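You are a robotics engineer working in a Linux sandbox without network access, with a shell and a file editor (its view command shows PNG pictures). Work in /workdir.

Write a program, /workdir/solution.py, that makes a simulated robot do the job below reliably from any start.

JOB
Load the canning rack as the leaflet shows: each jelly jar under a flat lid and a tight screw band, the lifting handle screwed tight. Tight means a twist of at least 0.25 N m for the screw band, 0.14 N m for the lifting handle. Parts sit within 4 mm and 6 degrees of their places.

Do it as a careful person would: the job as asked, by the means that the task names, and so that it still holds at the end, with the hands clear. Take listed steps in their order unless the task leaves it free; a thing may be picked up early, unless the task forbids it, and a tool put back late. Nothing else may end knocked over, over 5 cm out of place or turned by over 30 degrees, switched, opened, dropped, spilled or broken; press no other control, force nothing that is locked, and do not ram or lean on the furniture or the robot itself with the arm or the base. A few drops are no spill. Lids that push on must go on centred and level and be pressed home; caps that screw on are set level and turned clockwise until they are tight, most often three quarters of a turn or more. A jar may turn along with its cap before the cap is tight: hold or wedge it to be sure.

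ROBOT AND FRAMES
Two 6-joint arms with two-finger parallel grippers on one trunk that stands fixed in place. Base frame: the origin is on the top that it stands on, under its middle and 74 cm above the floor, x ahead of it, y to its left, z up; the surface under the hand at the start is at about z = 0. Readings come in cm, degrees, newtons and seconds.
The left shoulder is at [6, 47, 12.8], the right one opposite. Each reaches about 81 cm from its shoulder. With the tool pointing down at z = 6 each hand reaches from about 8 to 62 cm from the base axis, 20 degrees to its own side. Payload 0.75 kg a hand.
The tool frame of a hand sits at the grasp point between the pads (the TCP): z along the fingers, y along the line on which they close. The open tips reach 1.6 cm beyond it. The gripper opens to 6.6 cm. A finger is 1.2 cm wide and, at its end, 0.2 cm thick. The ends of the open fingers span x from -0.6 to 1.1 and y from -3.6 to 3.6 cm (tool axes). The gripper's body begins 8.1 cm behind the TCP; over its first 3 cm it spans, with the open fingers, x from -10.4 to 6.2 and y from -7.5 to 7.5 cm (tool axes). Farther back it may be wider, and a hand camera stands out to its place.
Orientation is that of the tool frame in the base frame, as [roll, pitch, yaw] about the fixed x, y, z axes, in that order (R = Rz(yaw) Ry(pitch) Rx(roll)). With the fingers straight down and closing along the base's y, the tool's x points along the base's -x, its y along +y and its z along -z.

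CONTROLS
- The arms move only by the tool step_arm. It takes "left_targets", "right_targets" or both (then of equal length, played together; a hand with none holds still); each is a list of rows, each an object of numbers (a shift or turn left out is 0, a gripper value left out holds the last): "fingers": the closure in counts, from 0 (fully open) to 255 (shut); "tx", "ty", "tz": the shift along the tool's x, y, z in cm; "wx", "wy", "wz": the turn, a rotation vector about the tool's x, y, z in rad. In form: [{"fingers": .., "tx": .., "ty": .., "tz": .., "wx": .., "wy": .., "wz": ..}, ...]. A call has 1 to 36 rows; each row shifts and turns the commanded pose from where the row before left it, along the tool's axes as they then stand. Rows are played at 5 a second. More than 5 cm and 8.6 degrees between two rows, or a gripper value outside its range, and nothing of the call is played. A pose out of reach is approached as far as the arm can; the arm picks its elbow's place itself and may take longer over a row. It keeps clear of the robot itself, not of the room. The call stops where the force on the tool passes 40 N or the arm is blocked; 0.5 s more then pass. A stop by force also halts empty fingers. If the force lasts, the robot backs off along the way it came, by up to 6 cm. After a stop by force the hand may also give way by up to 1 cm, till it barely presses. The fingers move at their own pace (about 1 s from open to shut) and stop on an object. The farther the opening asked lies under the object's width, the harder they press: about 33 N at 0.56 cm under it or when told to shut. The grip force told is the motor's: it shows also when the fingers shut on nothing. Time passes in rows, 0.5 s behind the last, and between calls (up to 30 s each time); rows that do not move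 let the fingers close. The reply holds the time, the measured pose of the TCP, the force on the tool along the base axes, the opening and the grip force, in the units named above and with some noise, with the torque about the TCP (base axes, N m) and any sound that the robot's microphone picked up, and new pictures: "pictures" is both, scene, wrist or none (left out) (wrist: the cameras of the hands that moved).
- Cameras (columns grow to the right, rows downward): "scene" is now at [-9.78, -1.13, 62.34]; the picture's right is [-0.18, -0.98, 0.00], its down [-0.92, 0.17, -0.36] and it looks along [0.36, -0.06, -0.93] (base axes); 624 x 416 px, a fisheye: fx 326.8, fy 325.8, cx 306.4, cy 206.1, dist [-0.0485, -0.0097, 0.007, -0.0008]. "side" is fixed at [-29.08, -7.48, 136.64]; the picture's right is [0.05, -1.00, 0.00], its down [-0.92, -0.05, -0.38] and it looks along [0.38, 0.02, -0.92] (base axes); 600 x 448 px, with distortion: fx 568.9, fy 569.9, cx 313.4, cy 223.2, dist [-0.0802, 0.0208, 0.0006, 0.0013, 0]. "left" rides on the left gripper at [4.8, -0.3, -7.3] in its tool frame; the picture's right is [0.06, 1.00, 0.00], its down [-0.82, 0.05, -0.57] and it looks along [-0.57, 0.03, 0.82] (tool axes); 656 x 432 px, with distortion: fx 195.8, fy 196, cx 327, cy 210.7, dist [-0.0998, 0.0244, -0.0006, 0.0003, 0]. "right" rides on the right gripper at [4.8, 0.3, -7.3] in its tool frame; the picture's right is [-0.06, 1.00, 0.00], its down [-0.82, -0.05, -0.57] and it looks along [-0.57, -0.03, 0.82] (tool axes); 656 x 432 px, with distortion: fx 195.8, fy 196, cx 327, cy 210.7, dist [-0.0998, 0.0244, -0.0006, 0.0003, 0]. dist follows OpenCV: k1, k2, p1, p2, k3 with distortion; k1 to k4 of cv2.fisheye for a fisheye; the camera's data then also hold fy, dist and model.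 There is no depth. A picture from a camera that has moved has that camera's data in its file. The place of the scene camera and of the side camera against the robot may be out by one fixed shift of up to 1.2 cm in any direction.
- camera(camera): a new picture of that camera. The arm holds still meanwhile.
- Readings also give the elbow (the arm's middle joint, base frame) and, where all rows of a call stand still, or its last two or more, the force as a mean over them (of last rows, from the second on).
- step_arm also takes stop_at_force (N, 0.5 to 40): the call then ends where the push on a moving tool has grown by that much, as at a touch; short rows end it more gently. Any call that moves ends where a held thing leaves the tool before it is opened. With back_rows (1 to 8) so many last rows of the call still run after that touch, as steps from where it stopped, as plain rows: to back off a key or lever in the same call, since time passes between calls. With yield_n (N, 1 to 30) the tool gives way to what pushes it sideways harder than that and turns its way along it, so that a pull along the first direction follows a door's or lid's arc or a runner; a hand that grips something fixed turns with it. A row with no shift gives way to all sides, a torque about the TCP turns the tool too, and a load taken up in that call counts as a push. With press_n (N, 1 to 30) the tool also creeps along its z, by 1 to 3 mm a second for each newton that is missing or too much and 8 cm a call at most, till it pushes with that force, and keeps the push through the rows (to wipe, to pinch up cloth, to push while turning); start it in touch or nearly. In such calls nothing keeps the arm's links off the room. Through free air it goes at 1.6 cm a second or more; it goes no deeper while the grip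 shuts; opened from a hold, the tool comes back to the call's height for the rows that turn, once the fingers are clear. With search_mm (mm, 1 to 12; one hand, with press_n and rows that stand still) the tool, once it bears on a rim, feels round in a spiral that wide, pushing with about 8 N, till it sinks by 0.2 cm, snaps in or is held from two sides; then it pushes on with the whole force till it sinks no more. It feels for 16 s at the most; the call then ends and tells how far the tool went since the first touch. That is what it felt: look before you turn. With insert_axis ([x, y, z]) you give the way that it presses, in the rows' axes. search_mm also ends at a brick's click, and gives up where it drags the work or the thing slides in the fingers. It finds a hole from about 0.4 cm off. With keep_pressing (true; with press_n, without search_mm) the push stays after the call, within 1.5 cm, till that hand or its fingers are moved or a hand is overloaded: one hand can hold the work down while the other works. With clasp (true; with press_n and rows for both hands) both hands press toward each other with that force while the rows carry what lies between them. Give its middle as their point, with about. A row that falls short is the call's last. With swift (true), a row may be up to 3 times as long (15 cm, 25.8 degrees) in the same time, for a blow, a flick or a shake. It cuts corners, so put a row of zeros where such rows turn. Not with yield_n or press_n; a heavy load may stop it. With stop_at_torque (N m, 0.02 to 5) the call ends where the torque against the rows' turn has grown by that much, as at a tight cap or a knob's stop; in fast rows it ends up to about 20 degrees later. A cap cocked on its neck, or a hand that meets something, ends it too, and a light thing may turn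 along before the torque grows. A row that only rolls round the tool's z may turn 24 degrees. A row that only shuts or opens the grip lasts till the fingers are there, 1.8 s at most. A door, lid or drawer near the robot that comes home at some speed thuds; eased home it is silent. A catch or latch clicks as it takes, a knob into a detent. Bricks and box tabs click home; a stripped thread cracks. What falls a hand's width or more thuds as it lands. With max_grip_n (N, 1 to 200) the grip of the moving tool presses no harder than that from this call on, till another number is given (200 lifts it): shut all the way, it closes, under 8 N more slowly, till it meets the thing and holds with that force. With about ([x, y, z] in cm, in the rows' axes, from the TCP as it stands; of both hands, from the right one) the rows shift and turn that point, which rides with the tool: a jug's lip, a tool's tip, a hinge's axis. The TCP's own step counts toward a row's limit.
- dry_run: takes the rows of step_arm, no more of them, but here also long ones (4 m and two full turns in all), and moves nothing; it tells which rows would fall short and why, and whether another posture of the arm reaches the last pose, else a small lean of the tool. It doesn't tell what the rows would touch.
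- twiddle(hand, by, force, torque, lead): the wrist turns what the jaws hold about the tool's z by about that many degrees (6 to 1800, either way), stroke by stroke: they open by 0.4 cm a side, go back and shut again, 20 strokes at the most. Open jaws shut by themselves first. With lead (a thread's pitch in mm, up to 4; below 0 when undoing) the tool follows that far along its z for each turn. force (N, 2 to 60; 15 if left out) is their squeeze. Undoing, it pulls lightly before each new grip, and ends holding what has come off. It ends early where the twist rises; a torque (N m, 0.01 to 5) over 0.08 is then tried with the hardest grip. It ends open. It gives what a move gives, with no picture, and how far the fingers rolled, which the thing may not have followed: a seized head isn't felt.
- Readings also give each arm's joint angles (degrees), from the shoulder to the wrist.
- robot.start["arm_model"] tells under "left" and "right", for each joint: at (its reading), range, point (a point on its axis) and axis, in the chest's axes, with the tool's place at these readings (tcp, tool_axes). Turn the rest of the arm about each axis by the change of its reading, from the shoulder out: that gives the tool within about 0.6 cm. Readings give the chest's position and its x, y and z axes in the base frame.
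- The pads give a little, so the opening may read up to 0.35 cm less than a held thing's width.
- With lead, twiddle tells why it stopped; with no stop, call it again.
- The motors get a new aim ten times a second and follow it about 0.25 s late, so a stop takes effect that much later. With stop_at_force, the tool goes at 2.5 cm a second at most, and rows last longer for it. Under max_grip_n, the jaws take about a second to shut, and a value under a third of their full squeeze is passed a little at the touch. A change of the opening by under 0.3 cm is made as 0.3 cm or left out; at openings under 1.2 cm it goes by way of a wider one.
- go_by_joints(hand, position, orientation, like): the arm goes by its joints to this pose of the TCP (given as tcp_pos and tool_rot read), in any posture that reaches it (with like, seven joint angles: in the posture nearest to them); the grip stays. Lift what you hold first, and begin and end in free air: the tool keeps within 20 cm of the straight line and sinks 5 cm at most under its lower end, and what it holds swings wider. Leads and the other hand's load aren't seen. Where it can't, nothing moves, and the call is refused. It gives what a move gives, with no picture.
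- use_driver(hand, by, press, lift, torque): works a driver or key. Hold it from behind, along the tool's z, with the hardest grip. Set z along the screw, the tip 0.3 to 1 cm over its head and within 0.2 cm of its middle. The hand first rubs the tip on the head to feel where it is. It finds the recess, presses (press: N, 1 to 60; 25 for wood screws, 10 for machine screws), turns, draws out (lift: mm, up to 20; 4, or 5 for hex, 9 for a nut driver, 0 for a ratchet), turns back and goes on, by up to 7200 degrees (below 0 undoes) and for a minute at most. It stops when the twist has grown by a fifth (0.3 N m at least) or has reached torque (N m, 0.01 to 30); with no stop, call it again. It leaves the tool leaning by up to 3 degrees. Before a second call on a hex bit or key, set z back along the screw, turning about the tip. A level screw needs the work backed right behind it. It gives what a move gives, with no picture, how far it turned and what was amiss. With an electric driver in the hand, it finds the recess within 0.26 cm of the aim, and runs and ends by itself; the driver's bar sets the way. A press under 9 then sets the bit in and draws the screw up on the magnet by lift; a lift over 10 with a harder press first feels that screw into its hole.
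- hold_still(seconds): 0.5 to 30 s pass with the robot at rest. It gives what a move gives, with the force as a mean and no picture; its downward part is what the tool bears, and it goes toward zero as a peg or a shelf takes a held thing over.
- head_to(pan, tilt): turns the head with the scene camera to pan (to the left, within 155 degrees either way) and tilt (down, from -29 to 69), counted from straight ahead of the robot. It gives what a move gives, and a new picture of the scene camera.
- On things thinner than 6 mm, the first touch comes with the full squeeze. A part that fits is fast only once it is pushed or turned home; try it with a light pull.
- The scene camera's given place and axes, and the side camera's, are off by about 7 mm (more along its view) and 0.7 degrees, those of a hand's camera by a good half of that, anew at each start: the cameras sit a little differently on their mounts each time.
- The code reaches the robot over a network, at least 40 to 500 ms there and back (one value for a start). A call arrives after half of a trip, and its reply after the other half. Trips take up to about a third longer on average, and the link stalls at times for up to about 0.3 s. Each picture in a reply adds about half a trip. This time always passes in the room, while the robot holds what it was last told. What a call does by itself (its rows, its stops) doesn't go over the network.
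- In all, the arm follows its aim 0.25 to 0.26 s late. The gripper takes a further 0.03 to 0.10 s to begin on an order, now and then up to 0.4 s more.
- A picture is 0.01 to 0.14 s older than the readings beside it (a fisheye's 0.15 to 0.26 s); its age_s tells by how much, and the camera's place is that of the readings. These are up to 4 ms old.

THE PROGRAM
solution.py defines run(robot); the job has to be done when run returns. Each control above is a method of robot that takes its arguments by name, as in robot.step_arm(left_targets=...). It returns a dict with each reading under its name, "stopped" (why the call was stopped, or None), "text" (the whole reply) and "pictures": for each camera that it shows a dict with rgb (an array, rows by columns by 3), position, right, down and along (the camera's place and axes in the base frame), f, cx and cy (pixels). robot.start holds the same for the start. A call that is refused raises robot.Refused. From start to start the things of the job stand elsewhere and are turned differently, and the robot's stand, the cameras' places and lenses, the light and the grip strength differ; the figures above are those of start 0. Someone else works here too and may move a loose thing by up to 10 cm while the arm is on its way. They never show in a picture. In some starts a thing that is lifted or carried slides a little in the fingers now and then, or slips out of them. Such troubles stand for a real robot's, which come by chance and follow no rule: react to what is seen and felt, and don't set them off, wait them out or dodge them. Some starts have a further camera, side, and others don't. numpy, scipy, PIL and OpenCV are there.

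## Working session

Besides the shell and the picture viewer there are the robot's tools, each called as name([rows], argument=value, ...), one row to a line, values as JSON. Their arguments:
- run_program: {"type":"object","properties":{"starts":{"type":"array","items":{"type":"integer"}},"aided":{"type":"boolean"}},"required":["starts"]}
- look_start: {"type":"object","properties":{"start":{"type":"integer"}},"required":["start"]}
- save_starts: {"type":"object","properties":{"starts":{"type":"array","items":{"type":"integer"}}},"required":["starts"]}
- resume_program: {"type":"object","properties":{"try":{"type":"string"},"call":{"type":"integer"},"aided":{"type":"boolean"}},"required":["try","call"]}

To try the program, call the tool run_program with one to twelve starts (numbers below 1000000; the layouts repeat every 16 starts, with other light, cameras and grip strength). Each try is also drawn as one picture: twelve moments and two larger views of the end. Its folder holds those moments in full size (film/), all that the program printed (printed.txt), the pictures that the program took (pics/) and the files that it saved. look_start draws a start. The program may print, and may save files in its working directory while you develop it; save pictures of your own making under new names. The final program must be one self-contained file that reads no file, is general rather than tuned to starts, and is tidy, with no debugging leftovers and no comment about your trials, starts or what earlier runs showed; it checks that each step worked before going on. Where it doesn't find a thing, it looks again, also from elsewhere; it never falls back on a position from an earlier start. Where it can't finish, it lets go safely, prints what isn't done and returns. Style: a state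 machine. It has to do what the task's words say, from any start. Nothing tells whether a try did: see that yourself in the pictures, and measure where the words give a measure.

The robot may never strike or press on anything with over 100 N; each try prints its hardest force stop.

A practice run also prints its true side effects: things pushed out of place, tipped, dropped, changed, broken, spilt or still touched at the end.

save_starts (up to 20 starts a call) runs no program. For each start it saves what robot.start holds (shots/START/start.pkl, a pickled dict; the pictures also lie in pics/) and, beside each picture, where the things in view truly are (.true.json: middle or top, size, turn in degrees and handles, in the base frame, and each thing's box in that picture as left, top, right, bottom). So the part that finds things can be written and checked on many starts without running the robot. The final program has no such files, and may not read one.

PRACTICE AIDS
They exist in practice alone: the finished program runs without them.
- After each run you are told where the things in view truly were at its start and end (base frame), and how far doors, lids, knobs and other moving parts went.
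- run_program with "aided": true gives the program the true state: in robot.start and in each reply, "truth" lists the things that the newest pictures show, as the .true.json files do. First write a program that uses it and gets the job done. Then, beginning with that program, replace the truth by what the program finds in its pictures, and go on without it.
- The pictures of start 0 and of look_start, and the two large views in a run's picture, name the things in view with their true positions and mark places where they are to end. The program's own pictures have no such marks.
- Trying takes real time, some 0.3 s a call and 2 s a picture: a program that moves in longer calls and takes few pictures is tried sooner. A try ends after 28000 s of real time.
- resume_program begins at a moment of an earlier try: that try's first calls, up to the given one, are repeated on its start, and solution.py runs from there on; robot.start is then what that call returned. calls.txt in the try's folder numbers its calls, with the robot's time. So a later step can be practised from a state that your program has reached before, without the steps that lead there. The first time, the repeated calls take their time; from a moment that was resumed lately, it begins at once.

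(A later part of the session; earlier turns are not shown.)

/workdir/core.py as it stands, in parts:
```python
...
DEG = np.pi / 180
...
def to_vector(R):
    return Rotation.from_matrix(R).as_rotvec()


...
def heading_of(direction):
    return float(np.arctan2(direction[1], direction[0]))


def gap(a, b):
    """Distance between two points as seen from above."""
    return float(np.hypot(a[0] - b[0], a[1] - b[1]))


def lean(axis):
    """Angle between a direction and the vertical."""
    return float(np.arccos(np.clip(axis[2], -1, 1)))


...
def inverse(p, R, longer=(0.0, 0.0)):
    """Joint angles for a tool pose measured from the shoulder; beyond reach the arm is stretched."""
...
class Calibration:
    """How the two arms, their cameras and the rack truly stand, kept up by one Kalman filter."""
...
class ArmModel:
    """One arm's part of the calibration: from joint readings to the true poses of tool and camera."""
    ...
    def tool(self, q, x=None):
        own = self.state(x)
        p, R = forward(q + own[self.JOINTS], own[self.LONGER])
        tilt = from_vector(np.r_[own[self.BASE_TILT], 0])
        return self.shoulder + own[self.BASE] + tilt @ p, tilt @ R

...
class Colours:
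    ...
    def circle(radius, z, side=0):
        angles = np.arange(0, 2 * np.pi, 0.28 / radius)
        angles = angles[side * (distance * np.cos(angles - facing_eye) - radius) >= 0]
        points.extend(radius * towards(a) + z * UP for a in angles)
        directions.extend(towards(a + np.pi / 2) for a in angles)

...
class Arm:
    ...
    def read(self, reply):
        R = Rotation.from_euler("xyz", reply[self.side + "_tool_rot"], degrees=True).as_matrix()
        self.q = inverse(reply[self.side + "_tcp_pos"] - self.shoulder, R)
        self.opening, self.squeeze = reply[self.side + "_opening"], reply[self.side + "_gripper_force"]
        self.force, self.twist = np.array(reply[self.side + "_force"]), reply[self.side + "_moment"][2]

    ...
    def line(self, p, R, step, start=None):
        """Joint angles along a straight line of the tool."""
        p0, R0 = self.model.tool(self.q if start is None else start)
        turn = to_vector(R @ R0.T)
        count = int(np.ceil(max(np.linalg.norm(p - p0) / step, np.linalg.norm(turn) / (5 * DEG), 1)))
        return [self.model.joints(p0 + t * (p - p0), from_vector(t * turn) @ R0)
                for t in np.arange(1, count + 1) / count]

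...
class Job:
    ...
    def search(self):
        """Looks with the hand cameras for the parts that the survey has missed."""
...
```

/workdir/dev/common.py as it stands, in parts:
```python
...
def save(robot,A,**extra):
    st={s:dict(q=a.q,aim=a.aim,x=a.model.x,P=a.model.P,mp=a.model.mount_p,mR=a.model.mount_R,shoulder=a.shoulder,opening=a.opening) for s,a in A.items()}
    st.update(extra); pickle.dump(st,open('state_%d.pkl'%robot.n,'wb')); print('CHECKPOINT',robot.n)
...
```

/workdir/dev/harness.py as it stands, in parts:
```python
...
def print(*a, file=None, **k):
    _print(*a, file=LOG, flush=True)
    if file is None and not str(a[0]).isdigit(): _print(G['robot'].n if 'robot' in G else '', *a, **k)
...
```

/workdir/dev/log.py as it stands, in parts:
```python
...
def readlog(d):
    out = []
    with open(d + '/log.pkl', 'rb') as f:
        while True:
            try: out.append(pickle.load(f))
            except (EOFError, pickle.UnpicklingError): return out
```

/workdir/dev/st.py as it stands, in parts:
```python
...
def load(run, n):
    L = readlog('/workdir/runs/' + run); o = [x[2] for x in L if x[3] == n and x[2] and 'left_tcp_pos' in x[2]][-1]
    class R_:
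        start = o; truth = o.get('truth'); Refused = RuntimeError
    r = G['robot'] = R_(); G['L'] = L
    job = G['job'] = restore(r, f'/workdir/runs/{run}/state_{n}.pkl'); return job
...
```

```bash
cd /workdir; cat > dev/tight.py <<'E'
"""per two-hand tightening: true relative turn of band against jar vs. the sweep"""
import sys, re, glob
sys.path.insert(0,'/workdir')
import numpy as np
exec(open('/workdir/dev/log.py').read())
def w(a): return (a+180)%360-180
def go(d):
    L=readlog(d); T=[(n,o['truth']) for name,k,o,n in L if o and o.get('pictures') and o.get('truth')]
    V=open(d+'/verbose.txt').read().split('\n'); eps=[]; cur=None
    for l in V:
        m=re.match(r'(\d+) t=\d+ (\w+)',l)
        if m:
            cur=dict(n0=int(m.group(1)),seq=[],grips=[]) if m.group(2)=='tighten_band' else None
            if cur: eps.append(cur)
        elif cur is not None:
            m=re.search(r'(\d+) two hands turner (\S+) holder (\S+)',l)
            if m: cur['seq'].append((int(m.group(1)),float(m.group(2)),float(m.group(3))))
            m=re.search(r'measure band \S.*-> band \[([^\]]*)\]',l)
            if m: cur['p']=np.array(m.group(1).split(),float)
            m=re.search(r'grip (\w+) (\S+) (\S+) moved .* M \[([^\]]*)\]',l)
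            if m: cur['grips'].append((float(m.group(3)),float(m.group(4).split()[2])))
    for e in eps:
        if not e['seq']: continue
        def at(tr,name):
            c=[t for t in tr if t['name']==name and np.hypot(*(np.array(t['centre'][:2])-e['p'][:2]))<1.5]
            return c[0] if c else None
        ok=[(n,at(tr,'screw band'),at(tr,'homemade jelly jar')) for n,tr in T]; ok=[x for x in ok if x[1] and x[2]]
        b=[x for x in ok if x[0]<e['seq'][0][0]]; a=[x for x in ok if x[0]>e['seq'][-1][0]]
        if not a or not b: continue
        b,a=b[-1],a[0]
        db,dj=-w(a[1]['yaw']-b[1]['yaw']),-w(a[2]['yaw']-b[2]['yaw'])
        print(d[-3:],e['n0'],'steps',len(e['seq']),'sweep',4*len(e['seq']),'band %d jar %d rel %d'%(db,dj,db-dj),'z',b[1]['centre'][2],a[1]['centre'][2],'N',e['grips'][0][0],'base',e['grips'][0][1],' '.join('%.2f/%.2f'%(x[1],-x[2]) for x in e['seq'][-8:]))
for p in sys.argv[1:]:
    for d in sorted(glob.glob('/workdir/runs/'+p+'_*')): go(d)
E
python3 dev/tight.py 025 024 022
```

```text
202 901 steps 3 sweep 12 band 3 jar 0 rel 3 z 7.0 7.0 N 32.4 base -0.01 0.29/0.23 0.49/0.26 0.70/0.48
202 947 steps 3 sweep 12 band 3 jar 1 rel 2 z 7.0 7.0 N 32.7 base 0.07 0.26/0.20 0.64/0.37 0.70/0.55
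202 990 steps 4 sweep 16 band 3 jar 0 rel 3 z 7.0 7.0 N 33.0 base -0.22 0.62/0.17 0.63/0.17 0.49/0.28 0.94/0.45
202 1031 steps 2 sweep 8 band 4 jar 0 rel 4 z 7.0 7.0 N 32.8 base -0.05 0.55/0.24 0.83/0.53
205 532 steps 1 sweep 4 band 2 jar 1 rel 1 z 7.0 7.0 N 20.7 base 0.01 0.77/0.53
205 575 steps 16 sweep 64 band 2 jar 1 rel 1 z 7.0 7.0 N 21.0 base -0.2 0.56/0.26 0.42/0.36 0.44/0.25 0.42/0.24 0.51/0.27 0.46/0.28 0.44/0.28 0.42/0.25
205 646 steps 2 sweep 8 band 2 jar 0 rel 2 z 7.0 7.0 N 21.0 base 0.13 0.38/0.21 0.67/0.57
205 683 steps 3 sweep 12 band 3 jar 0 rel 3 z 7.0 7.0 N 21.4 base 0.02 0.45/0.15 0.70/0.35 0.74/0.44
212 766 steps 5 sweep 20 band 3 jar 1 rel 2 z 7.0 7.0 N 24.8 base 0.01 0.43/0.28 0.50/0.27 0.48/0.28 0.36/0.22 0.76/0.62
212 818 steps 3 sweep 12 band 4 jar 0 rel 4 z 7.0 7.0 N 25.1 base -0.15 0.42/0.15 0.44/0.18 0.61/0.39
212 861 steps 2 sweep 8 band 3 jar 0 rel 3 z 7.0 7.0 N 25.3 base -0.2 0.57/0.19 0.90/0.46
212 904 steps 12 sweep 48 band 2 jar 0 rel 2 z 7.0 7.0 N 24.7 base -0.22 0.60/0.30 0.48/0.23 0.31/0.20 0.44/0.27 0.52/0.35 0.52/0.35 0.33/0.27 0.39/0.24
213 695 steps 1 sweep 4 band 2 jar 1 rel 1 z 7.0 7.0 N 29.5 base 0.05 0.60/0.42
213 731 steps 1 sweep 4 band 2 jar -1 rel 3 z 7.0 7.0 N 28.7 base 0.09 0.76/0.78
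213 771 steps 5 sweep 20 band 4 jar 1 rel 3 z 7.0 7.0 N 28.6 base -0.09 0.72/0.20 0.63/0.24 0.50/0.19 0.60/0.35 0.65/0.50
213 822 steps 8 sweep 32 band 5 jar 0 rel 5 z 7.0 7.0 N 28.2 base -0.16 0.41/0.23 0.41/0.28 0.49/0.29 0.53/0.40 0.55/0.33 0.42/0.37 0.51/0.37 0.57/0.50
214 648 steps 3 sweep 12 band 4 jar 1 rel 3 z 7.0 7.0 N 24.5 base 0.12 0.34/0.09 0.55/0.20 0.70/0.49
214 691 steps 12 sweep 48 band 4 jar 1 rel 3 z 7.0 7.0 N 25.3 base -0.08 0.30/0.04 0.42/0.20 0.51/0.34 0.52/0.46 0.34/0.14 0.49/0.33 0.48/0.36 0.54/0.41
214 752 steps 7 sweep 28 band 3 jar 1 rel 2 z 7.0 7.0 N 24.9 base 0.0 0.23/0.07 0.51/0.35 0.61/0.34 0.46/0.32 0.27/0.26 0.53/0.54 0.58/0.67
214 805 steps 4 sweep 16 band 2 jar -1 rel 3 z 7.0 7.0 N 24.4 base 0.13 0.46/0.11 0.42/0.07 0.51/0.23 0.86/0.47
215 595 steps 2 sweep 8 band 4 jar 0 rel 4 z 7.0 7.0 N 31.5 base -0.17 0.67/0.14 1.09/0.49
215 633 steps 12 sweep 48 band 4 jar 1 rel 3 z 7.0 7.0 N 31.9 base 0.04 0.57/0.32 0.48/0.31 0.32/0.24 0.53/0.33 0.61/0.25 0.46/0.27 0.43/0.27 0.50/0.31
215 693 steps 4 sweep 16 band 3 jar 0 rel 3 z 7.0 7.0 N 32.1 base 0.0 0.35/0.28 0.37/0.31 0.45/0.26 0.70/0.59
215 736 steps 1 sweep 4 band 2 jar 1 rel 1 z 7.0 7.0 N 31.5 base 0.17 0.71/0.46
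216 706 steps 1 sweep 4 band 2 jar 1 rel 1 z 7.0 7.0 N 32.8 base 0.13 0.61/0.64
216 746 steps 2 sweep 8 band 3 jar 0 rel 3 z 7.0 7.0 N 33.4 base 0.04 0.51/0.45 0.75/0.60
216 783 steps 1 sweep 4 band 2 jar 1 rel 1 z 7.0 7.0 N 32.6 base 0.15 0.66/0.48
216 820 steps 4 sweep 16 band 4 jar 1 rel 3 z 7.0 7.0 N 32.5 base 0.19 0.30/0.09 0.36/0.18 0.54/0.44 0.74/0.56
217 624 steps 3 sweep 12 band 3 jar 1 rel 2 z 7.0 7.0 N 33.2 base 0.05 0.33/0.11 0.46/0.16 0.71/0.49
217 669 steps 4 sweep 16 band 3 jar 1 rel 2 z 7.0 7.0 N 32.5 base 0.17 0.38/0.27 0.38/0.30 0.50/0.42 0.69/0.56
217 715 steps 8 sweep 32 band 3 jar 0 rel 3 z 7.0 7.0 N 33.1 base 0.07 0.43/0.13 0.40/0.19 0.44/0.29 0.74/0.38 0.52/0.49 0.49/0.44 0.64/0.35 0.80/0.50
217 769 steps 1 sweep 4 band 2 jar 0 rel 2 z 7.0 7.0 N 32.8 base 0.0 0.76/0.49
200 1021 steps 3 sweep 12 band 3 jar 1 rel 2 z 7.0 7.0 N 33.0 base 0.09 0.27/0.09 0.48/0.21 0.76/0.62
200 1060 steps 1 sweep 4 band 2 jar 0 rel 2 z 7.0 7.0 N 32.2 base 0.21 0.53/0.70
200 1099 steps 1 sweep 4 band 2 jar 1 rel 1 z 7.0 7.0 N 33.3 base 0.15 0.60/0.38
200 1139 steps 1 sweep 4 band 2 jar 0 rel 2 z 7.0 7.0 N 32.8 base 0.04 0.75/0.40
201 627 steps 3 sweep 12 band 2 jar 0 rel 2 z 7.0 7.0 N 30.7 base 0.21 0.36/0.13 0.50/0.51 0.60/0.59
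201 666 steps 12 sweep 48 band 3 jar 1 rel 2 z 7.0 7.0 N 31.2 base -0.02 0.41/0.19 0.32/0.22 0.33/0.24 0.46/0.39 0.40/0.26 0.25/0.24 0.46/0.27 0.54/0.42
201 737 steps 3 sweep 12 band 2 jar 0 rel 2 z 7.0 7.0 N 30.4 base 0.03 0.31/0.15 0.41/0.37 0.53/0.42
201 780 steps 1 sweep 4 band 2 jar 0 rel 2 z 7.0 7.0 N 30.4 base 0.12 0.78/0.37
203 608 steps 1 sweep 4 band 0 jar -1 rel 1 z 7.0 7.0 N 32.1 base -0.17 0.70/0.34
203 649 steps 4 sweep 16 band 3 jar 1 rel 2 z 7.0 7.0 N 31.7 base -0.14 0.34/0.07 0.23/0.01 0.39/0.23 0.58/0.44
203 689 steps 3 sweep 12 band 3 jar 0 rel 3 z 7.0 7.0 N 31.3 base -0.16 0.38/0.14 0.41/0.18 0.64/0.41
203 731 steps 1 sweep 4 band 1 jar 1 rel 0 z 7.0 7.0 N 32.2 base 0.01 0.68/0.38
204 655 steps 4 sweep 16 band 2 jar -1 rel 3 z 7.0 7.0 N 26.7 base -0.07 0.46/0.15 -0.03/0.04 0.50/0.25 0.73/0.53
204 699 steps 2 sweep 8 band 2 jar 0 rel 2 z 7.0 7.0 N 26.8 base -0.18 0.36/0.14 0.56/0.37
204 741 steps 4 sweep 16 band 5 jar 1 rel 4 z 7.0 7.0 N 26.6 base 0.17 0.05/0.18 0.25/0.30 0.46/0.32 0.65/0.52
204 789 steps 1 sweep 4 band 1 jar 0 rel 1 z 7.0 7.0 N 26.9 base 0.04 0.64/0.40
205 541 steps 1 sweep 4 band 2 jar 1 rel 1 z 7.0 7.0 N 21.0 base -0.06 0.64/0.37
205 583 steps 2 sweep 8 band 3 jar 0 rel 3 z 7.0 7.0 N 20.5 base -0.13 0.41/0.23 0.53/0.36
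205 623 steps 4 sweep 16 band 2 jar 0 rel 2 z 7.0 7.0 N 21.0 base 0.08 0.19/0.04 0.19/0.13 0.47/0.56 0.59/0.58
205 667 steps 4 sweep 16 band 2 jar 0 rel 2 z 7.0 7.0 N 20.9 base 0.01 0.41/0.10 0.46/0.21 0.65/0.27 0.69/0.38
206 584 steps 1 sweep 4 band 1 jar 0 rel 1 z 7.0 7.0 N 28.1 base 0.07 0.67/0.38
206 624 steps 1 sweep 4 band 2 jar 0 rel 2 z 7.0 7.0 N 28.0 base -0.07 0.53/0.35
206 661 steps 4 sweep 16 band 2 jar 1 rel 1 z 7.0 7.0 N 27.8 base -0.01 0.45/0.37 0.29/0.28 0.27/0.27 0.51/0.41
206 706 steps 1 sweep 4 band 3 jar 1 rel 2 z 7.0 7.0 N 28.2 base 0.14 0.77/0.53
207 629 steps 3 sweep 12 band 2 jar 0 rel 2 z 7.0 7.0 N 33.0 base -0.02 0.32/0.17 0.56/0.24 0.76/0.47
207 673 steps 6 sweep 24 band 4 jar 1 rel 3 z 7.0 7.0 N 32.9 base 0.01 0.46/0.28 0.50/0.47 0.49/0.47 0.45/0.32 0.46/0.39 0.64/0.57
207 722 steps 3 sweep 12 band 3 jar 1 rel 2 z 7.0 7.0 N 33.3 base 0.16 0.31/0.17 0.42/0.33 0.77/0.75
207 761 steps 1 sweep 4 band 2 jar 0 rel 2 z 7.0 7.0 N 33.0 base 0.15 0.75/0.63
208 719 steps 4 sweep 16 band 3 jar 1 rel 2 z 7.0 7.0 N 32.7 base 0.07 0.53/0.26 0.40/0.28 0.49/0.43 0.58/0.49
208 759 steps 4 sweep 16 band 1 jar 0 rel 1 z 7.0 7.0 N 32.4 base -0.04 0.46/0.32 0.51/0.22 0.44/0.28 0.61/0.43
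208 804 steps 1 sweep 4 band 1 jar -1 rel 2 z 7.0 7.0 N 32.8 base -0.11 0.71/0.43
208 845 steps 2 sweep 8 band 6 jar 1 rel 5 z 7.0 7.0 N 32.8 base -0.05 0.54/0.04 0.92/0.51
209 666 steps 2 sweep 8 band 5 jar 1 rel 4 z 7.0 7.0 N 32.7 base -0.18 0.42/0.34 0.86/0.41
209 714 steps 5 sweep 20 band 2 jar 0 rel 2 z 7.0 7.0 N 32.8 base -0.22 0.49/0.29 0.38/0.32 0.13/0.25 0.50/0.38 0.70/0.36
209 763 steps 2 sweep 8 band 3 jar 0 rel 3 z 7.0 7.0 N 32.6 base 0.26 0.61/0.17 0.78/0.47
209 801 steps 1 sweep 4 band 2 jar 0 rel 2 z 7.0 7.0 N 33.3 base 0.14 0.74/0.40
210 816 steps 1 sweep 4 band 1 jar 0 rel 1 z 7.0 7.0 N 29.4 base -0.12 0.57/0.52
210 852 steps 1 sweep 4 band 1 jar 0 rel 1 z 7.0 7.0 N 30.1 base -0.15 0.60/0.37
210 895 steps 4 sweep 16 band 1 jar 0 rel 1 z 7.0 7.0 N 30.1 base -0.01 0.65/0.24 0.61/0.31 0.58/0.32 0.64/0.39
210 937 steps 3 sweep 12 band 2 jar 0 rel 2 z 7.0 7.0 N 29.6 base 0.07 0.29/0.04 0.40/0.19 0.63/0.42
211 618 steps 1 sweep 4 band 2 jar 0 rel 2 z 7.0 7.0 N 32.7 base -0.03 0.84/0.40
211 658 steps 1 sweep 4 band 3 jar 1 rel 2 z 7.0 7.0 N 32.8 base 0.02 0.67/0.48
211 698 steps 2 sweep 8 band 3 jar 1 rel 2 z 7.0 7.0 N 33.2 base 0.07 0.51/0.25 0.57/0.47
211 742 steps 1 sweep 4 band 2 jar 0 rel 2 z 7.0 7.0 N 32.9 base -0.02 0.62/0.36
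103 724 steps 5 sweep 20 band 2 jar 1 rel 1 z 7.0 7.0 N 33.2 base 0.07 0.45/0.32 0.43/0.33 0.32/0.24 0.49/0.38 0.63/0.37
103 773 steps 4 sweep 16 band 2 jar 0 rel 2 z 7.0 7.0 N 33.4 base -0.03 0.44/0.32 0.42/0.34 0.45/0.39 0.68/0.62
103 814 steps 2 sweep 8 band 2 jar 1 rel 1 z 7.0 7.0 N 32.4 base -0.01 0.46/0.13 0.72/0.54
103 856 steps 2 sweep 8 band 3 jar 1 rel 2 z 7.0 7.0 N 32.5 base -0.09 0.73/0.28 0.95/0.49
105 598 steps 4 sweep 16 band 3 jar 0 rel 3 z 7.0 7.0 N 31.6 base 0.21 0.42/0.05 0.31/0.14 0.66/0.31 0.83/0.46
105 640 steps 1 sweep 4 band 2 jar 0 rel 2 z 7.0 7.0 N 32.1 base 0.17 0.75/0.62
105 678 steps 4 sweep 16 band 3 jar 1 rel 2 z 7.0 7.0 N 31.8 base -0.1 0.50/0.33 0.45/0.40 0.54/0.30 0.70/0.60
105 718 steps 1 sweep 4 band 2 jar 0 rel 2 z 7.0 7.0 N 31.5 base -0.12 0.65/0.41
106 775 steps 2 sweep 8 band 3 jar 0 rel 3 z 7.0 7.0 N 27.2 base 0.16 0.48/0.23 0.74/0.43
106 820 steps 5 sweep 20 band 3 jar 1 rel 2 z 7.0 7.0 N 26.7 base 0.03 0.55/0.33 0.60/0.33 0.52/0.28 0.41/0.25 0.59/0.46
106 869 steps 3 sweep 12 band 1 jar 0 rel 1 z 7.0 7.0 N 27.0 base 0.26 0.44/0.11 0.36/0.05 0.71/0.52
106 908 steps 4 sweep 16 band 2 jar 0 rel 2 z 7.0 7.0 N 27.1 base 0.05 0.31/0.06 0.40/0.10 0.50/0.19 0.63/0.35
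111 761 steps 5 sweep 20 band 3 jar 1 rel 2 z 7.0 7.0 N 28.9 base 0.18 0.58/0.27 0.45/0.35 0.35/0.34 0.32/0.23 0.58/0.48
111 808 steps 3 sweep 12 band 2 jar 1 rel 1 z 7.0 7.0 N 29.6 base -0.1 0.20/0.05 0.49/0.34 0.77/0.52
111 847 steps 1 sweep 4 band 2 jar 0 rel 2 z 7.0 7.0 N 29.4 base -0.07 0.68/0.46
111 889 steps 3 sweep 12 band 2 jar 0 rel 2 z 7.0 7.0 N 29.7 base -0.09 0.45/0.17 0.54/0.21 0.70/0.35
113 798 steps 21 sweep 84 band 2 jar 1 rel 1 z 7.0 7.0 N 25.5 base 0.02 0.35/0.20 0.20/0.13 0.30/0.19 0.46/0.20 0.33/0.20 0.17/0.10 0.34/0.19 0.52/0.35
113 886 steps 13 sweep 52 band 4 jar 1 rel 3 z 7.0 7.0 N 26.1 base 0.07 0.65/0.31 0.54/0.26 0.43/0.25 0.55/0.25 0.58/0.25 0.49/0.23 0.41/0.25 0.64/0.40
113 962 steps 1 sweep 4 band 2 jar 0 rel 2 z 7.0 7.0 N 26.0 base 0.22 0.73/0.47
113 999 steps 12 sweep 48 band 6 jar 4 rel 2 z 7.0 7.0 N 25.9 base 0.07 0.40/0.23 0.45/0.18 0.36/0.11 0.52/0.25 0.42/0.33 0.24/0.25 0.36/0.10 0.48/0.29
115 626 steps 1 sweep 4 band 2 jar 0 rel 2 z 7.0 7.0 N 32.5 base 0.11 0.80/0.44
115 670 steps 2 sweep 8 band 3 jar 0 rel 3 z 7.0 7.0 N 32.6 base -0.2 0.65/0.28 0.68/0.50
115 709 steps 3 sweep 12 band 3 jar 1 rel 2 z 7.0 7.0 N 32.7 base -0.22 0.43/0.21 0.58/0.33 0.54/0.39
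115 753 steps 4 sweep 16 band 2 jar 0 rel 2 z 7.0 7.0 N 32.9 base -0.18 0.41/0.18 0.31/0.19 0.49/0.25 0.76/0.47
```

```bash
cd /workdir; cat > /tmp/t3.py <<'E'
exec(open('/workdir/core.py').read()); exec(open('/workdir/dev/log.py').read())
def show(d,a,b,turner):
    L=readlog(d); R0={}
    holder='left' if turner=='right' else 'right'
    for name,k,o,n in L:
        if o and name=='step_arm' and a<=n<=b:
            s=''
            for side in (turner,holder):
                R=Rotation.from_euler('xyz',o[side+'_tool_rot'],degrees=True).as_matrix(); p=np.array(o[side+'_tcp_pos'])
                R0.setdefault(side,(R,p))
                s+=' | %s turn %s d %s op %.2f F %s M %s'%(side[0],to_vector(R@R0[side][0].T)/DEG,p-R0[side][1],o[side+'_opening'],np.array(o[side+'_force']).round(0),np.array(o[side+'_moment']))
            print(n,s)
    o=[o for name,k,o,n in L if n==a and name=='step_arm'][0]
    for side in (turner,holder): print(side,o[side+'_joint angles'],o[side+'_tool_rot'],o[side+'_tcp_pos'])
show('/workdir/runs/025_start205',602,618,'right')
print(); show('/workdir/runs/025_start212',930,944,'right')
print(); show('/workdir/runs/025_start215',660,674,'right')
E
python3 /tmp/t3.py
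```

```text
602  | r turn [0. 0. 0.] d [0. 0. 0.] op 5.58 F [-2. -3.  0.] M [ 0.16 -0.06  0.09] | l turn [0. 0. 0.] d [0. 0. 0.] op 5.53 F [0. 1. 0.] M [-0.07  0.06 -0.16]
603  | r turn [-0.25 -0.92 -3.22] d [-0.05 -0.03 -0.06] op 5.60 F [ 7. 12.  1.] M [-0.11  0.25  0.38] | l turn [ 0.02 -0.23 -0.15] d [ 0.   -0.01  0.01] op 5.53 F [ 0. -0.  0.] M [ 0.    0.05 -0.19]
604  | r turn [-0.39 -0.83 -7.46] d [-0.05 -0.15 -0.08] op 5.60 F [ 8. 10.  2.] M [-0.17  0.35  0.45] | l turn [ 0.02 -0.3  -0.16] d [-0.01 -0.01  0.01] op 5.53 F [1. 1. 0.] M [ 0.01  0.02 -0.21]
605  | r turn [ -0.41  -0.74 -11.11] d [-0.06 -0.15 -0.13] op 5.58 F [6. 9. 1.] M [-0.22  0.26  0.42] | l turn [ 0.02 -0.3  -0.26] d [-0.01 -0.01  0.02] op 5.53 F [ 1. -0.  0.] M [-0.05  0.05 -0.26]
606  | r turn [ -0.56  -1.13 -14.89] d [-0.09 -0.16 -0.15] op 5.55 F [ 6. 10.  1.] M [-0.27  0.35  0.44] | l turn [ 0.03 -0.46 -0.19] d [-0.02 -0.01  0.02] op 5.53 F [ 0.  1. -1.] M [-0.01  0.04 -0.25]
607  | r turn [ -0.56  -1.13 -14.99] d [-0.09 -0.16 -0.15] op 5.55 F [ 1.  0. -1.] M [ 0.33 -0.08 -0.05] | l turn [ 0.03 -0.46 -0.19] d [-0.02 -0.01  0.02] op 5.53 F [ 0. -1.  0.] M [ 0.03 -0.1  -0.1 ]
608  | r turn [ -0.86  -1.12 -14.89] d [-0.13 -0.23 -0.21] op 6.55 F [ 0.  1. -2.] M [ 0.13 -0.04 -0.06] | l turn [ 0.02 -0.3  -0.16] d [-0.02 -0.01  0.02] op 5.53 F [ 0. -0. -1.] M [-0.04 -0.04 -0.06]
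609  | r turn [-0.6  -0.04 -0.2 ] d [ 0.08 -0.3  -0.28] op 6.55 F [ -7. -10.  -1.] M [ 0.1  -0.22 -0.09] | l turn [ 0.02 -0.3  -0.16] d [-0.02 -0.01  0.02] op 5.53 F [ 0. -1.  1.] M [-0.07 -0.02 -0.09]
610  | r turn [-0.51  0.13 -0.29] d [ 0.09 -0.23 -0.19] op 6.55 F [ -6. -12.  -2.] M [ 0.23 -0.19 -0.18] | l turn [ 0.02 -0.3  -0.16] d [-0.02 -0.01  0.02] op 5.53 F [1. 0. 0.] M [-0.09 -0.03 -0.1 ]
611  | r turn [-0.11  0.16  0.01] d [ 0.09 -0.05 -0.08] op 6.55 F [ -7. -10.   0.] M [-0.06 -0.03  0.04] | l turn [ 0.02 -0.3  -0.16] d [-0.02 -0.01  0.02] op 5.53 F [0. 0. 0.] M [-0.07 -0.05 -0.05]
612  | r turn [-0.11  0.16 -0.09] d [ 0.11 -0.06 -0.08] op 6.55 F [-2. -5. -2.] M [ 0.19 -0.17 -0.16] | l turn [ 0.02 -0.27 -0.25] d [-0.02 -0.01  0.02] op 5.53 F [ 1. -0.  0.] M [-0.06 -0.06 -0.1 ]
613  | r turn [-0.02  0.25  0.17] d [ 0.06 -0.04 -0.05] op 5.58 F [ 0. -1. -0.] M [-0.08 -0.15 -0.05] | l turn [ 0.01 -0.08  0.08] d [0.06 0.   0.04] op 5.53 F [0. 0. 0.] M [-0.03 -0.03  0.  ]
614  | r turn [-0.35 -1.01 -2.98] d [-0.04 -0.06 -0.1 ] op 5.60 F [ 8. 12.  1.] M [-0.23  0.13  0.5 ] | l turn [ 0.03 -0.49 -0.2 ] d [ 0.01 -0.01  0.02] op 5.53 F [ 0. -0.  1.] M [ 0.09  0.02 -0.17]
615  | r turn [-0.38 -0.92 -6.82] d [-0.07 -0.1  -0.15] op 5.60 F [ 6. 10.  2.] M [-0.15  0.21  0.49] | l turn [ 0.03 -0.49 -0.3 ] d [ 0.   -0.01  0.03] op 5.53 F [ 2.  2. -0.] M [ 0.01  0.05 -0.24]
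616  | r turn [ -0.62  -1.06 -11.23] d [-0.07 -0.17 -0.21] op 5.58 F [ 7. 11.  0.] M [-0.21  0.33  0.38] | l turn [ 0.03 -0.49 -0.3 ] d [-0.01 -0.01  0.03] op 5.53 F [1. 1. 1.] M [ 0.03  0.   -0.18]
617  | r turn [ -0.55  -1.05 -14.83] d [-0.09 -0.21 -0.23] op 5.55 F [ 7. 10.  0.] M [-0.27  0.26  0.48] | l turn [ 0.03 -0.46 -0.19] d [-0.01 -0.01  0.02] op 5.53 F [ 2. -0. -0.] M [ 0.07  0.02 -0.32]
618  | r turn [ -0.66  -1.13 -14.89] d [-0.1  -0.21 -0.23] op 5.55 F [-0. -0.  0.] M [ 0.26 -0.18  0.  ] | l turn [ 0.03 -0.53 -0.31] d [-0.05 -0.01  0.03] op 5.53 F [ 0. -0.  1.] M [ 0.03 -0.06 -0.06]
right [59.7, 14.4, 0.0, 106.4, 36.0, 36.2, -60.3] [178.1, 34.6, -85.8] [24.2, -2.09, 8.62]
left [59.1, 25.4, 0.0, 123.6, 137.0, 42.2, -156.5] [-177.2, 67.6, 94.3] [23.73, -0.38, 4.05]

930  | r turn [0. 0. 0.] d [0. 0. 0.] op 5.58 F [ 3. -1. -0.] M [-0.18  0.31  0.18] | l turn [0. 0. 0.] d [0. 0. 0.] op 5.52 F [-2.  1.  1.] M [-0.05  0.07 -0.02]
931  | r turn [ 0.45 -0.98 -2.76] d [-0.12  0.    0.11] op 5.60 F [ 9. 12. -2.] M [-0.11  0.37  0.53] | l turn [-0.08 -0.56 -0.2 ] d [-0.01 -0.01  0.02] op 5.52 F [-1.  0. -1.] M [ 0.    0.05 -0.4 ]
932  | r turn [ 0.51 -1.08 -6.82] d [-0.14 -0.1   0.2 ] op 5.60 F [ 9. 11. -2.] M [-0.14  0.24  0.48] | l turn [-0.08 -0.56 -0.2 ] d [-0.02 -0.01  0.02] op 5.52 F [-1.  0. -0.] M [ 0.02  0.04 -0.37]
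933  | r turn [  1.08  -1.03 -11.17] d [-0.15  0.04  0.25] op 5.56 F [ 8. 10. -2.] M [-0.17  0.27  0.3 ] | l turn [-0.05 -0.38 -0.17] d [-0.02 -0.01  0.01] op 5.52 F [-2. -0.  1.] M [-0.01  0.03 -0.29]
934  | r turn [  1.45  -0.99 -14.41] d [-0.22  0.05  0.33] op 5.52 F [ 9. 10. -3.] M [-0.19  0.35  0.4 ] | l turn [-0.06 -0.42 -0.28] d [-0.02  0.    0.02] op 5.52 F [-2. -1.  0.] M [ 0.11 -0.09 -0.16]
935  | r turn [  1.45  -1.08 -14.57] d [-0.23  0.05  0.34] op 5.52 F [5. 7. 0.] M [-0.28  0.18  0.09] | l turn [-0.07 -0.49 -0.29] d [-0.03  0.    0.02] op 5.52 F [-2.  0.  1.] M [ 0.14 -0.15  0.05]
936  | r turn [  1.45  -1.08 -14.57] d [-0.24  0.04  0.33] op 6.60 F [4. 6. 1.] M [-0.17  0.21  0.05] | l turn [-0.01 -0.07 -0.01] d [ 0.1   0.07 -0.01] op 5.52 F [-1.  0. -1.] M [-0.08  0.08 -0.08]
937  | r turn [-0.19 -0.1   0.05] d [-0.1  -0.22 -0.04] op 6.60 F [-7. -9.  0.] M [ 0.07 -0.23 -0.07] | l turn [0.01 0.07 0.01] d [ 0.11  0.07 -0.01] op 5.52 F [-1.  0.  1.] M [0.01 0.03 0.  ]
938  | r turn [-0.2  -0.01  0.2 ] d [-0.1  -0.17 -0.05] op 6.60 F [-4. -6. -3.] M [ 0.17 -0.15 -0.14] | l turn [0.01 0.07 0.11] d [ 0.11  0.07 -0.01] op 5.52 F [-2. -0.  1.] M [0.02 0.01 0.02]
939  | r turn [-0.2  -0.01  0.1 ] d [-0.02 -0.23  0.  ] op 5.56 F [-1. -4. -0.] M [ 0.19 -0.09 -0.12] | l turn [0. 0. 0.] d [ 0.02  0.02 -0.01] op 5.52 F [-2. -0.  1.] M [ 0.05 -0.01  0.  ]
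940  | r turn [ 0.17 -1.25 -2.42] d [-0.03 -0.08  0.04] op 5.60 F [ 9. 10. -1.] M [-0.12  0.35  0.6 ] | l turn [-0.04 -0.28 -0.15] d [0.06 0.05 0.  ] op 5.52 F [-1.  0.  1.] M [ 0.09  0.03 -0.3 ]
941  | r turn [ 0.51 -0.99 -6.66] d [-0.08 -0.12  0.08] op 5.60 F [9. 9. 0.] M [-0.14  0.29  0.48] | l turn [-0.04 -0.28 -0.15] d [0.06 0.04 0.  ] op 5.52 F [-0. -1.  1.] M [ 0.04  0.04 -0.23]
942  | r turn [  0.88  -0.86 -11.06] d [-0.11 -0.02  0.17] op 5.56 F [ 8. 11.  1.] M [-0.17  0.29  0.31] | l turn [-0.04 -0.28 -0.15] d [0.05 0.04 0.  ] op 5.52 F [-0. -0. -0.] M [ 0.05 -0.03 -0.2 ]
943  | r turn [  1.55  -1.   -14.72] d [-0.23 -0.08  0.24] op 5.52 F [ 9. 11. -0.] M [-0.26  0.41  0.44] | l turn [-0.07 -0.52 -0.29] d [0.04 0.04 0.01] op 5.52 F [ 0. -0.  1.] M [ 0.08 -0.06 -0.27]
944  | r turn [  1.55  -1.   -14.72] d [-0.23 -0.08  0.25] op 5.52 F [ 3.  2. -0.] M [-0.08  0.33  0.13] | l turn [-0.07 -0.52 -0.39] d [0.04 0.04 0.01] op 5.52 F [-0.  1.  0.] M [-0.06 -0.14 -0.12]
right [54.0, 13.3, 0.0, 108.7, 32.3, 32.8, -62.0] [-175.5, 33.3, -86.2] [29.24, -5.14, 8.11]
left [51.7, 35.6, 0.0, 101.8, 106.7, 47.8, -134.8] [-176.2, 69.5, 83.1] [28.88, -4.78, 4.66]

660  | r turn [0. 0. 0.] d [0. 0. 0.] op 5.55 F [-2.  0.  0.] M [ 0.25 -0.29 -0.13] | l turn [0. 0. 0.] d [0. 0. 0.] op 5.49 F [0. 0. 1.] M [ 0.13 -0.03  0.02]
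661  | r turn [-0.04 -0.73 -3.03] d [-0.04 -0.02 -0.08] op 5.55 F [ 7. 12.  0.] M [-0.29  0.25  0.5 ] | l turn [-0.01 -0.26 -0.14] d [-0.02  0.    0.  ] op 5.49 F [1. 1. 0.] M [ 0.35 -0.09 -0.13]
662  | r turn [-0.47 -0.77 -6.99] d [-0.07 -0.08 -0.13] op 5.55 F [ 6. 12.  0.] M [-0.3   0.3   0.41] | l turn [-0.11 -0.31 -0.15] d [-0.02  0.    0.01] op 5.49 F [0. 0. 0.] M [ 0.27 -0.06 -0.19]
663  | r turn [ -0.78  -0.56 -10.87] d [-0.14 -0.17 -0.19] op 5.53 F [ 4.  9. -0.] M [-0.2   0.21  0.4 ] | l turn [-0.12 -0.4  -0.26] d [-0.05 -0.02  0.02] op 5.49 F [ 0. -1.  1.] M [ 0.31 -0.11 -0.2 ]
664  | r turn [ -1.26  -0.96 -14.21] d [-0.2  -0.22 -0.24] op 5.54 F [ 3.  3. -0.] M [-0.45  0.3   0.56] | l turn [-0.24 -0.68 -0.3 ] d [-0.05 -0.01  0.04] op 5.49 F [1. 2. 0.] M [ 0.13 -0.1  -0.34]
665  | r turn [ -1.04  -0.83 -14.3 ] d [-0.18 -0.21 -0.26] op 5.54 F [3. 8. 4.] M [-0.49  0.21  0.18] | l turn [-0.12 -0.46 -0.27] d [-0.05  0.    0.02] op 5.49 F [ 0.  2. -1.] M [-0.33  0.06 -0.19]
666  | r turn [ -0.93  -0.76 -14.34] d [-0.19 -0.21 -0.26] op 6.60 F [-0.  2.  1.] M [-0.27  0.08  0.07] | l turn [-0.01 -0.2  -0.23] d [-0.05  0.    0.01] op 5.49 F [ 1.  0. -0.] M [-0.03  0.   -0.09]
667  | r turn [0.   0.08 0.26] d [-0.01 -0.06  0.04] op 6.60 F [ -7. -10.   0.] M [ 0.22 -0.26 -0.15] | l turn [-0.01 -0.15 -0.12] d [-0.05  0.    0.01] op 5.49 F [0. 1. 1.] M [ 0.08 -0.02 -0.08]
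668  | r turn [-0.09  0.33  0.54] d [-0.1  -0.1   0.01] op 6.60 F [-4. -5. -4.] M [ 0.28 -0.2  -0.18] | l turn [-0.   -0.12 -0.22] d [-0.05  0.    0.01] op 5.49 F [0. 1. 0.] M [ 0.08  0.   -0.06]
669  | r turn [-0.1   0.08  0.36] d [-0.02 -0.04  0.04] op 5.55 F [-2. -3.  1.] M [ 0.35  0.05 -0.05] | l turn [-0.11 -0.2  -0.23] d [-0.05  0.    0.01] op 5.49 F [0. 2. 1.] M [ 0.13 -0.11 -0.06]
670  | r turn [-0.04 -0.81 -2.39] d [-0.07 -0.05 -0.01] op 5.55 F [ 7. 12.  1.] M [-0.26  0.29  0.57] | l turn [-0.12 -0.43 -0.26] d [-0.05 -0.01  0.02] op 5.49 F [ 0. -0.  0.] M [ 0.21 -0.06 -0.32]
671  | r turn [-0.56 -0.68 -6.83] d [-0.1  -0.08 -0.11] op 5.55 F [ 5. 13. -0.] M [-0.26  0.34  0.48] | l turn [-0.12 -0.46 -0.27] d [-0.07 -0.01  0.02] op 5.49 F [1. 2. 0.] M [ 0.1  -0.02 -0.31]
672  | r turn [ -0.8   -0.72 -10.98] d [-0.16 -0.19 -0.16] op 5.54 F [ 5.  9. -1.] M [-0.26  0.24  0.32] | l turn [-0.12 -0.46 -0.27] d [-0.07 -0.02  0.02] op 5.49 F [1. 1. 1.] M [ 0.21 -0.14 -0.24]
673  | r turn [ -1.04  -0.83 -14.4 ] d [-0.2  -0.14 -0.23] op 5.54 F [-2. -8.  3.] M [-0.38  0.31  0.53] | l turn [-0.23 -0.6  -0.29] d [-0.08 -0.01  0.03] op 5.49 F [1. 2. 1.] M [ 0.03  0.   -0.33]
674  | r turn [ -1.03  -0.75 -14.44] d [-0.19 -0.13 -0.23] op 5.54 F [ 1. -0.  0.] M [ 0.22 -0.12  0.04] | l turn [-0.13 -0.57 -0.29] d [-0.07 -0.01  0.03] op 5.49 F [0. 1. 0.] M [ 0.06 -0.1  -0.12]
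right [64.3, 21.3, 0.0, 95.3, 27.7, 33.2, -43.4] [178.9, 36.1, -92.0] [24.76, 3.75, 9.01]
left [46.2, 24.8, 0.0, 126.1, 111.4, 59.8, -148.6] [-169.1, 73.1, 88.1] [24.14, 4.87, 5.59]
```

```bash
cd /workdir; sed -n 1,256p src/b_calib.py | grep -n "class ArmModel" ; sed -n '/class ArmModel/,/def add_rack/p' src/b_calib.py | head -70
```

```text
171:class ArmModel:
class ArmModel:
    """One arm's part of the calibration: from joint readings to the true poses of tool and camera."""

    JOINTS, LONGER, BASE, BASE_TILT = slice(0, 6), slice(6, 8), slice(8, 11), slice(11, 13)
    MOUNT, MOUNT_TURN = slice(13, 16), slice(16, 19)
    SPREAD = np.r_[np.array([1.2, 0.6, 0.6, 2.5, 2.5, 3.5]) * DEG, 0.1, 0.1, 0.4, 0.2, 0.15, 0.2 * DEG, 0.2 * DEG,
                   0.4, 0.4, 0.4, np.full(3, 0.3 * DEG)]

    def __init__(self, calibration, number, shoulder, mount_p, mount_R):
        self.calibration, self.own = calibration, np.arange(19) + 19 * number
        self.shoulder, self.mount_p, self.mount_R = shoulder, mount_p, mount_R

    def state(self, x=None):
        return (self.calibration.x if x is None else x)[self.own]

    def tool(self, q, x=None):
        own = self.state(x)
        p, R = forward(q + own[self.JOINTS], own[self.LONGER])
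        tilt = from_vector(np.r_[own[self.BASE_TILT], 0])
        return self.shoulder + own[self.BASE] + tilt @ p, tilt @ R

    def joints(self, p, R):
        own = self.state()
        tilt = from_vector(np.r_[own[self.BASE_TILT], 0])
        return inverse(tilt.T @ (p - self.shoulder - own[self.BASE]), tilt.T @ R, own[self.LONGER]) - own[self.JOINTS]

    def mount(self, x=None):
        own = self.state(x)
        return self.mount_p + own[self.MOUNT], from_vector(own[self.MOUNT_TURN]) @ self.mount_R

    def camera(self, q, x=None):
        (p, R), (mount_p, mount_R) = self.tool(q, x), self.mount(x)
        return p + R @ mount_p, R @ mount_R

    def add_rack(self, q, sighting):
```

```bash
cd /workdir; cat > dev/phase.py <<'E'
import sys, re, glob
exec(open('/workdir/core.py').read()); exec(open('/workdir/dev/log.py').read())
rows=[]
for p in sys.argv[1:]:
  for d in sorted(glob.glob('/workdir/runs/'+p+'_*')):
    L=readlog(d); T=[(n,o['truth']) for name,k,o,n in L if o and o.get('pictures') and o.get('truth')]
    X=[(n,k['x']) for name,k,o,n in L if name in('view','placed')]
    O={n:(k,o) for name,k,o,n in L if name=='step_arm'}; st=L[0][2]
    pos=None; ep=0
    for l in open(d+'/verbose.txt'):
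        m=re.search(r'measure band \S.*-> band \[([^\]]*)\]',l)
        if m: pos=np.array(m.group(1).split(),float); ep+=1; step=0
        m=re.search(r'(\d+) two hands turner',l)
        if not m: continue
        n=int(m.group(1)); k,o=O[n]; side='left' if 'left_targets' in k else 'right'; other='left' if side=='right' else 'right'
        aft=[t for nn,tr in T if nn>n for t in tr if t['name']=='screw band' and gap(t['centre'],pos)<1.5]
        if not aft: continue
        x=[x for nn,x in X if nn<=n][-1]; cal=Calibration(); cal.x=x
        sh=np.array(st['chest position'])+st['arm_model'][side]['point'][1]
        M=ArmModel(cal,int(side=='right'),sh,None,None)
        R=Rotation.from_euler('xyz',o[side+'_tool_rot'],degrees=True).as_matrix()
        q=inverse(np.array(o[side+'_tcp_pos'])-sh,R); p_,R_=M.tool(q)
        rows.append((heading_of(R_[:,1])/DEG-aft[0]['yaw'],o[side+'_opening'],o[side+'_moment'][2],-o[other+'_moment'][2],o[side+'_gripper_force'],90-lean(-R_[:,2])/DEG,step,int(d[-3:]),ep)); step+=1
A=np.array(rows); np.save('/tmp/phase.npy',A); print(A.shape)
for n in (8,10,12,14,16,18,20,24,28,32):
    ph=A[:,0]*n*DEG; B=np.c_[np.ones(len(A)),np.cos(ph),np.sin(ph),A[:,4]]
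    print(n,[round(float(np.hypot(*np.linalg.lstsq(B,A[:,k],rcond=None)[0][1:3])),3) for k in (1,2,3)])
E
python3 dev/phase.py 025 024 022
```

```text
(357, 9)
8 [0.006, 0.026, 0.024]
10 [0.012, 0.048, 0.051]
12 [0.018, 0.043, 0.036]
14 [0.01, 0.03, 0.029]
16 [0.025, 0.15, 0.121]
18 [0.006, 0.014, 0.013]
20 [0.006, 0.039, 0.025]
24 [0.003, 0.018, 0.018]
28 [0.005, 0.053, 0.038]
32 [0.006, 0.078, 0.058]
```

```bash
cd /workdir; cat > /tmp/t4.py <<'E'
import numpy as np, cv2
A=np.load('/tmp/phase.npy'); im=np.full((900,900,3),255,np.uint8)
ph=(-A[:,0])%22.5
for k,(col,lo,hi) in enumerate(((1,5.45,5.7),(2,0,1.1),(3,0,0.9))):
    for v in np.linspace(lo,hi,6) if k==0 else np.arange(0,hi,0.1):
        y=int(300*k+290-(v-lo)/(hi-lo)*280); cv2.line(im,(50,y),(890,y),(220,220,220)); cv2.putText(im,'%.2f'%v,(2,y),0,0.4,(0,0,0))
    for a,p in zip(A,ph):
        c=(0,0,255) if a[4]<23 else (0,160,255) if a[4]<28 else (255,0,0)
        cv2.circle(im,(int(60+p/22.5*820),int(300*k+290-(a[col]-lo)/(hi-lo)*280)),3,c,-1 if a[6]%4 else 1)
cv2.imwrite('/tmp/m.png',im)
E
python3 /tmp/t4.py
```

```text
(no output)
```

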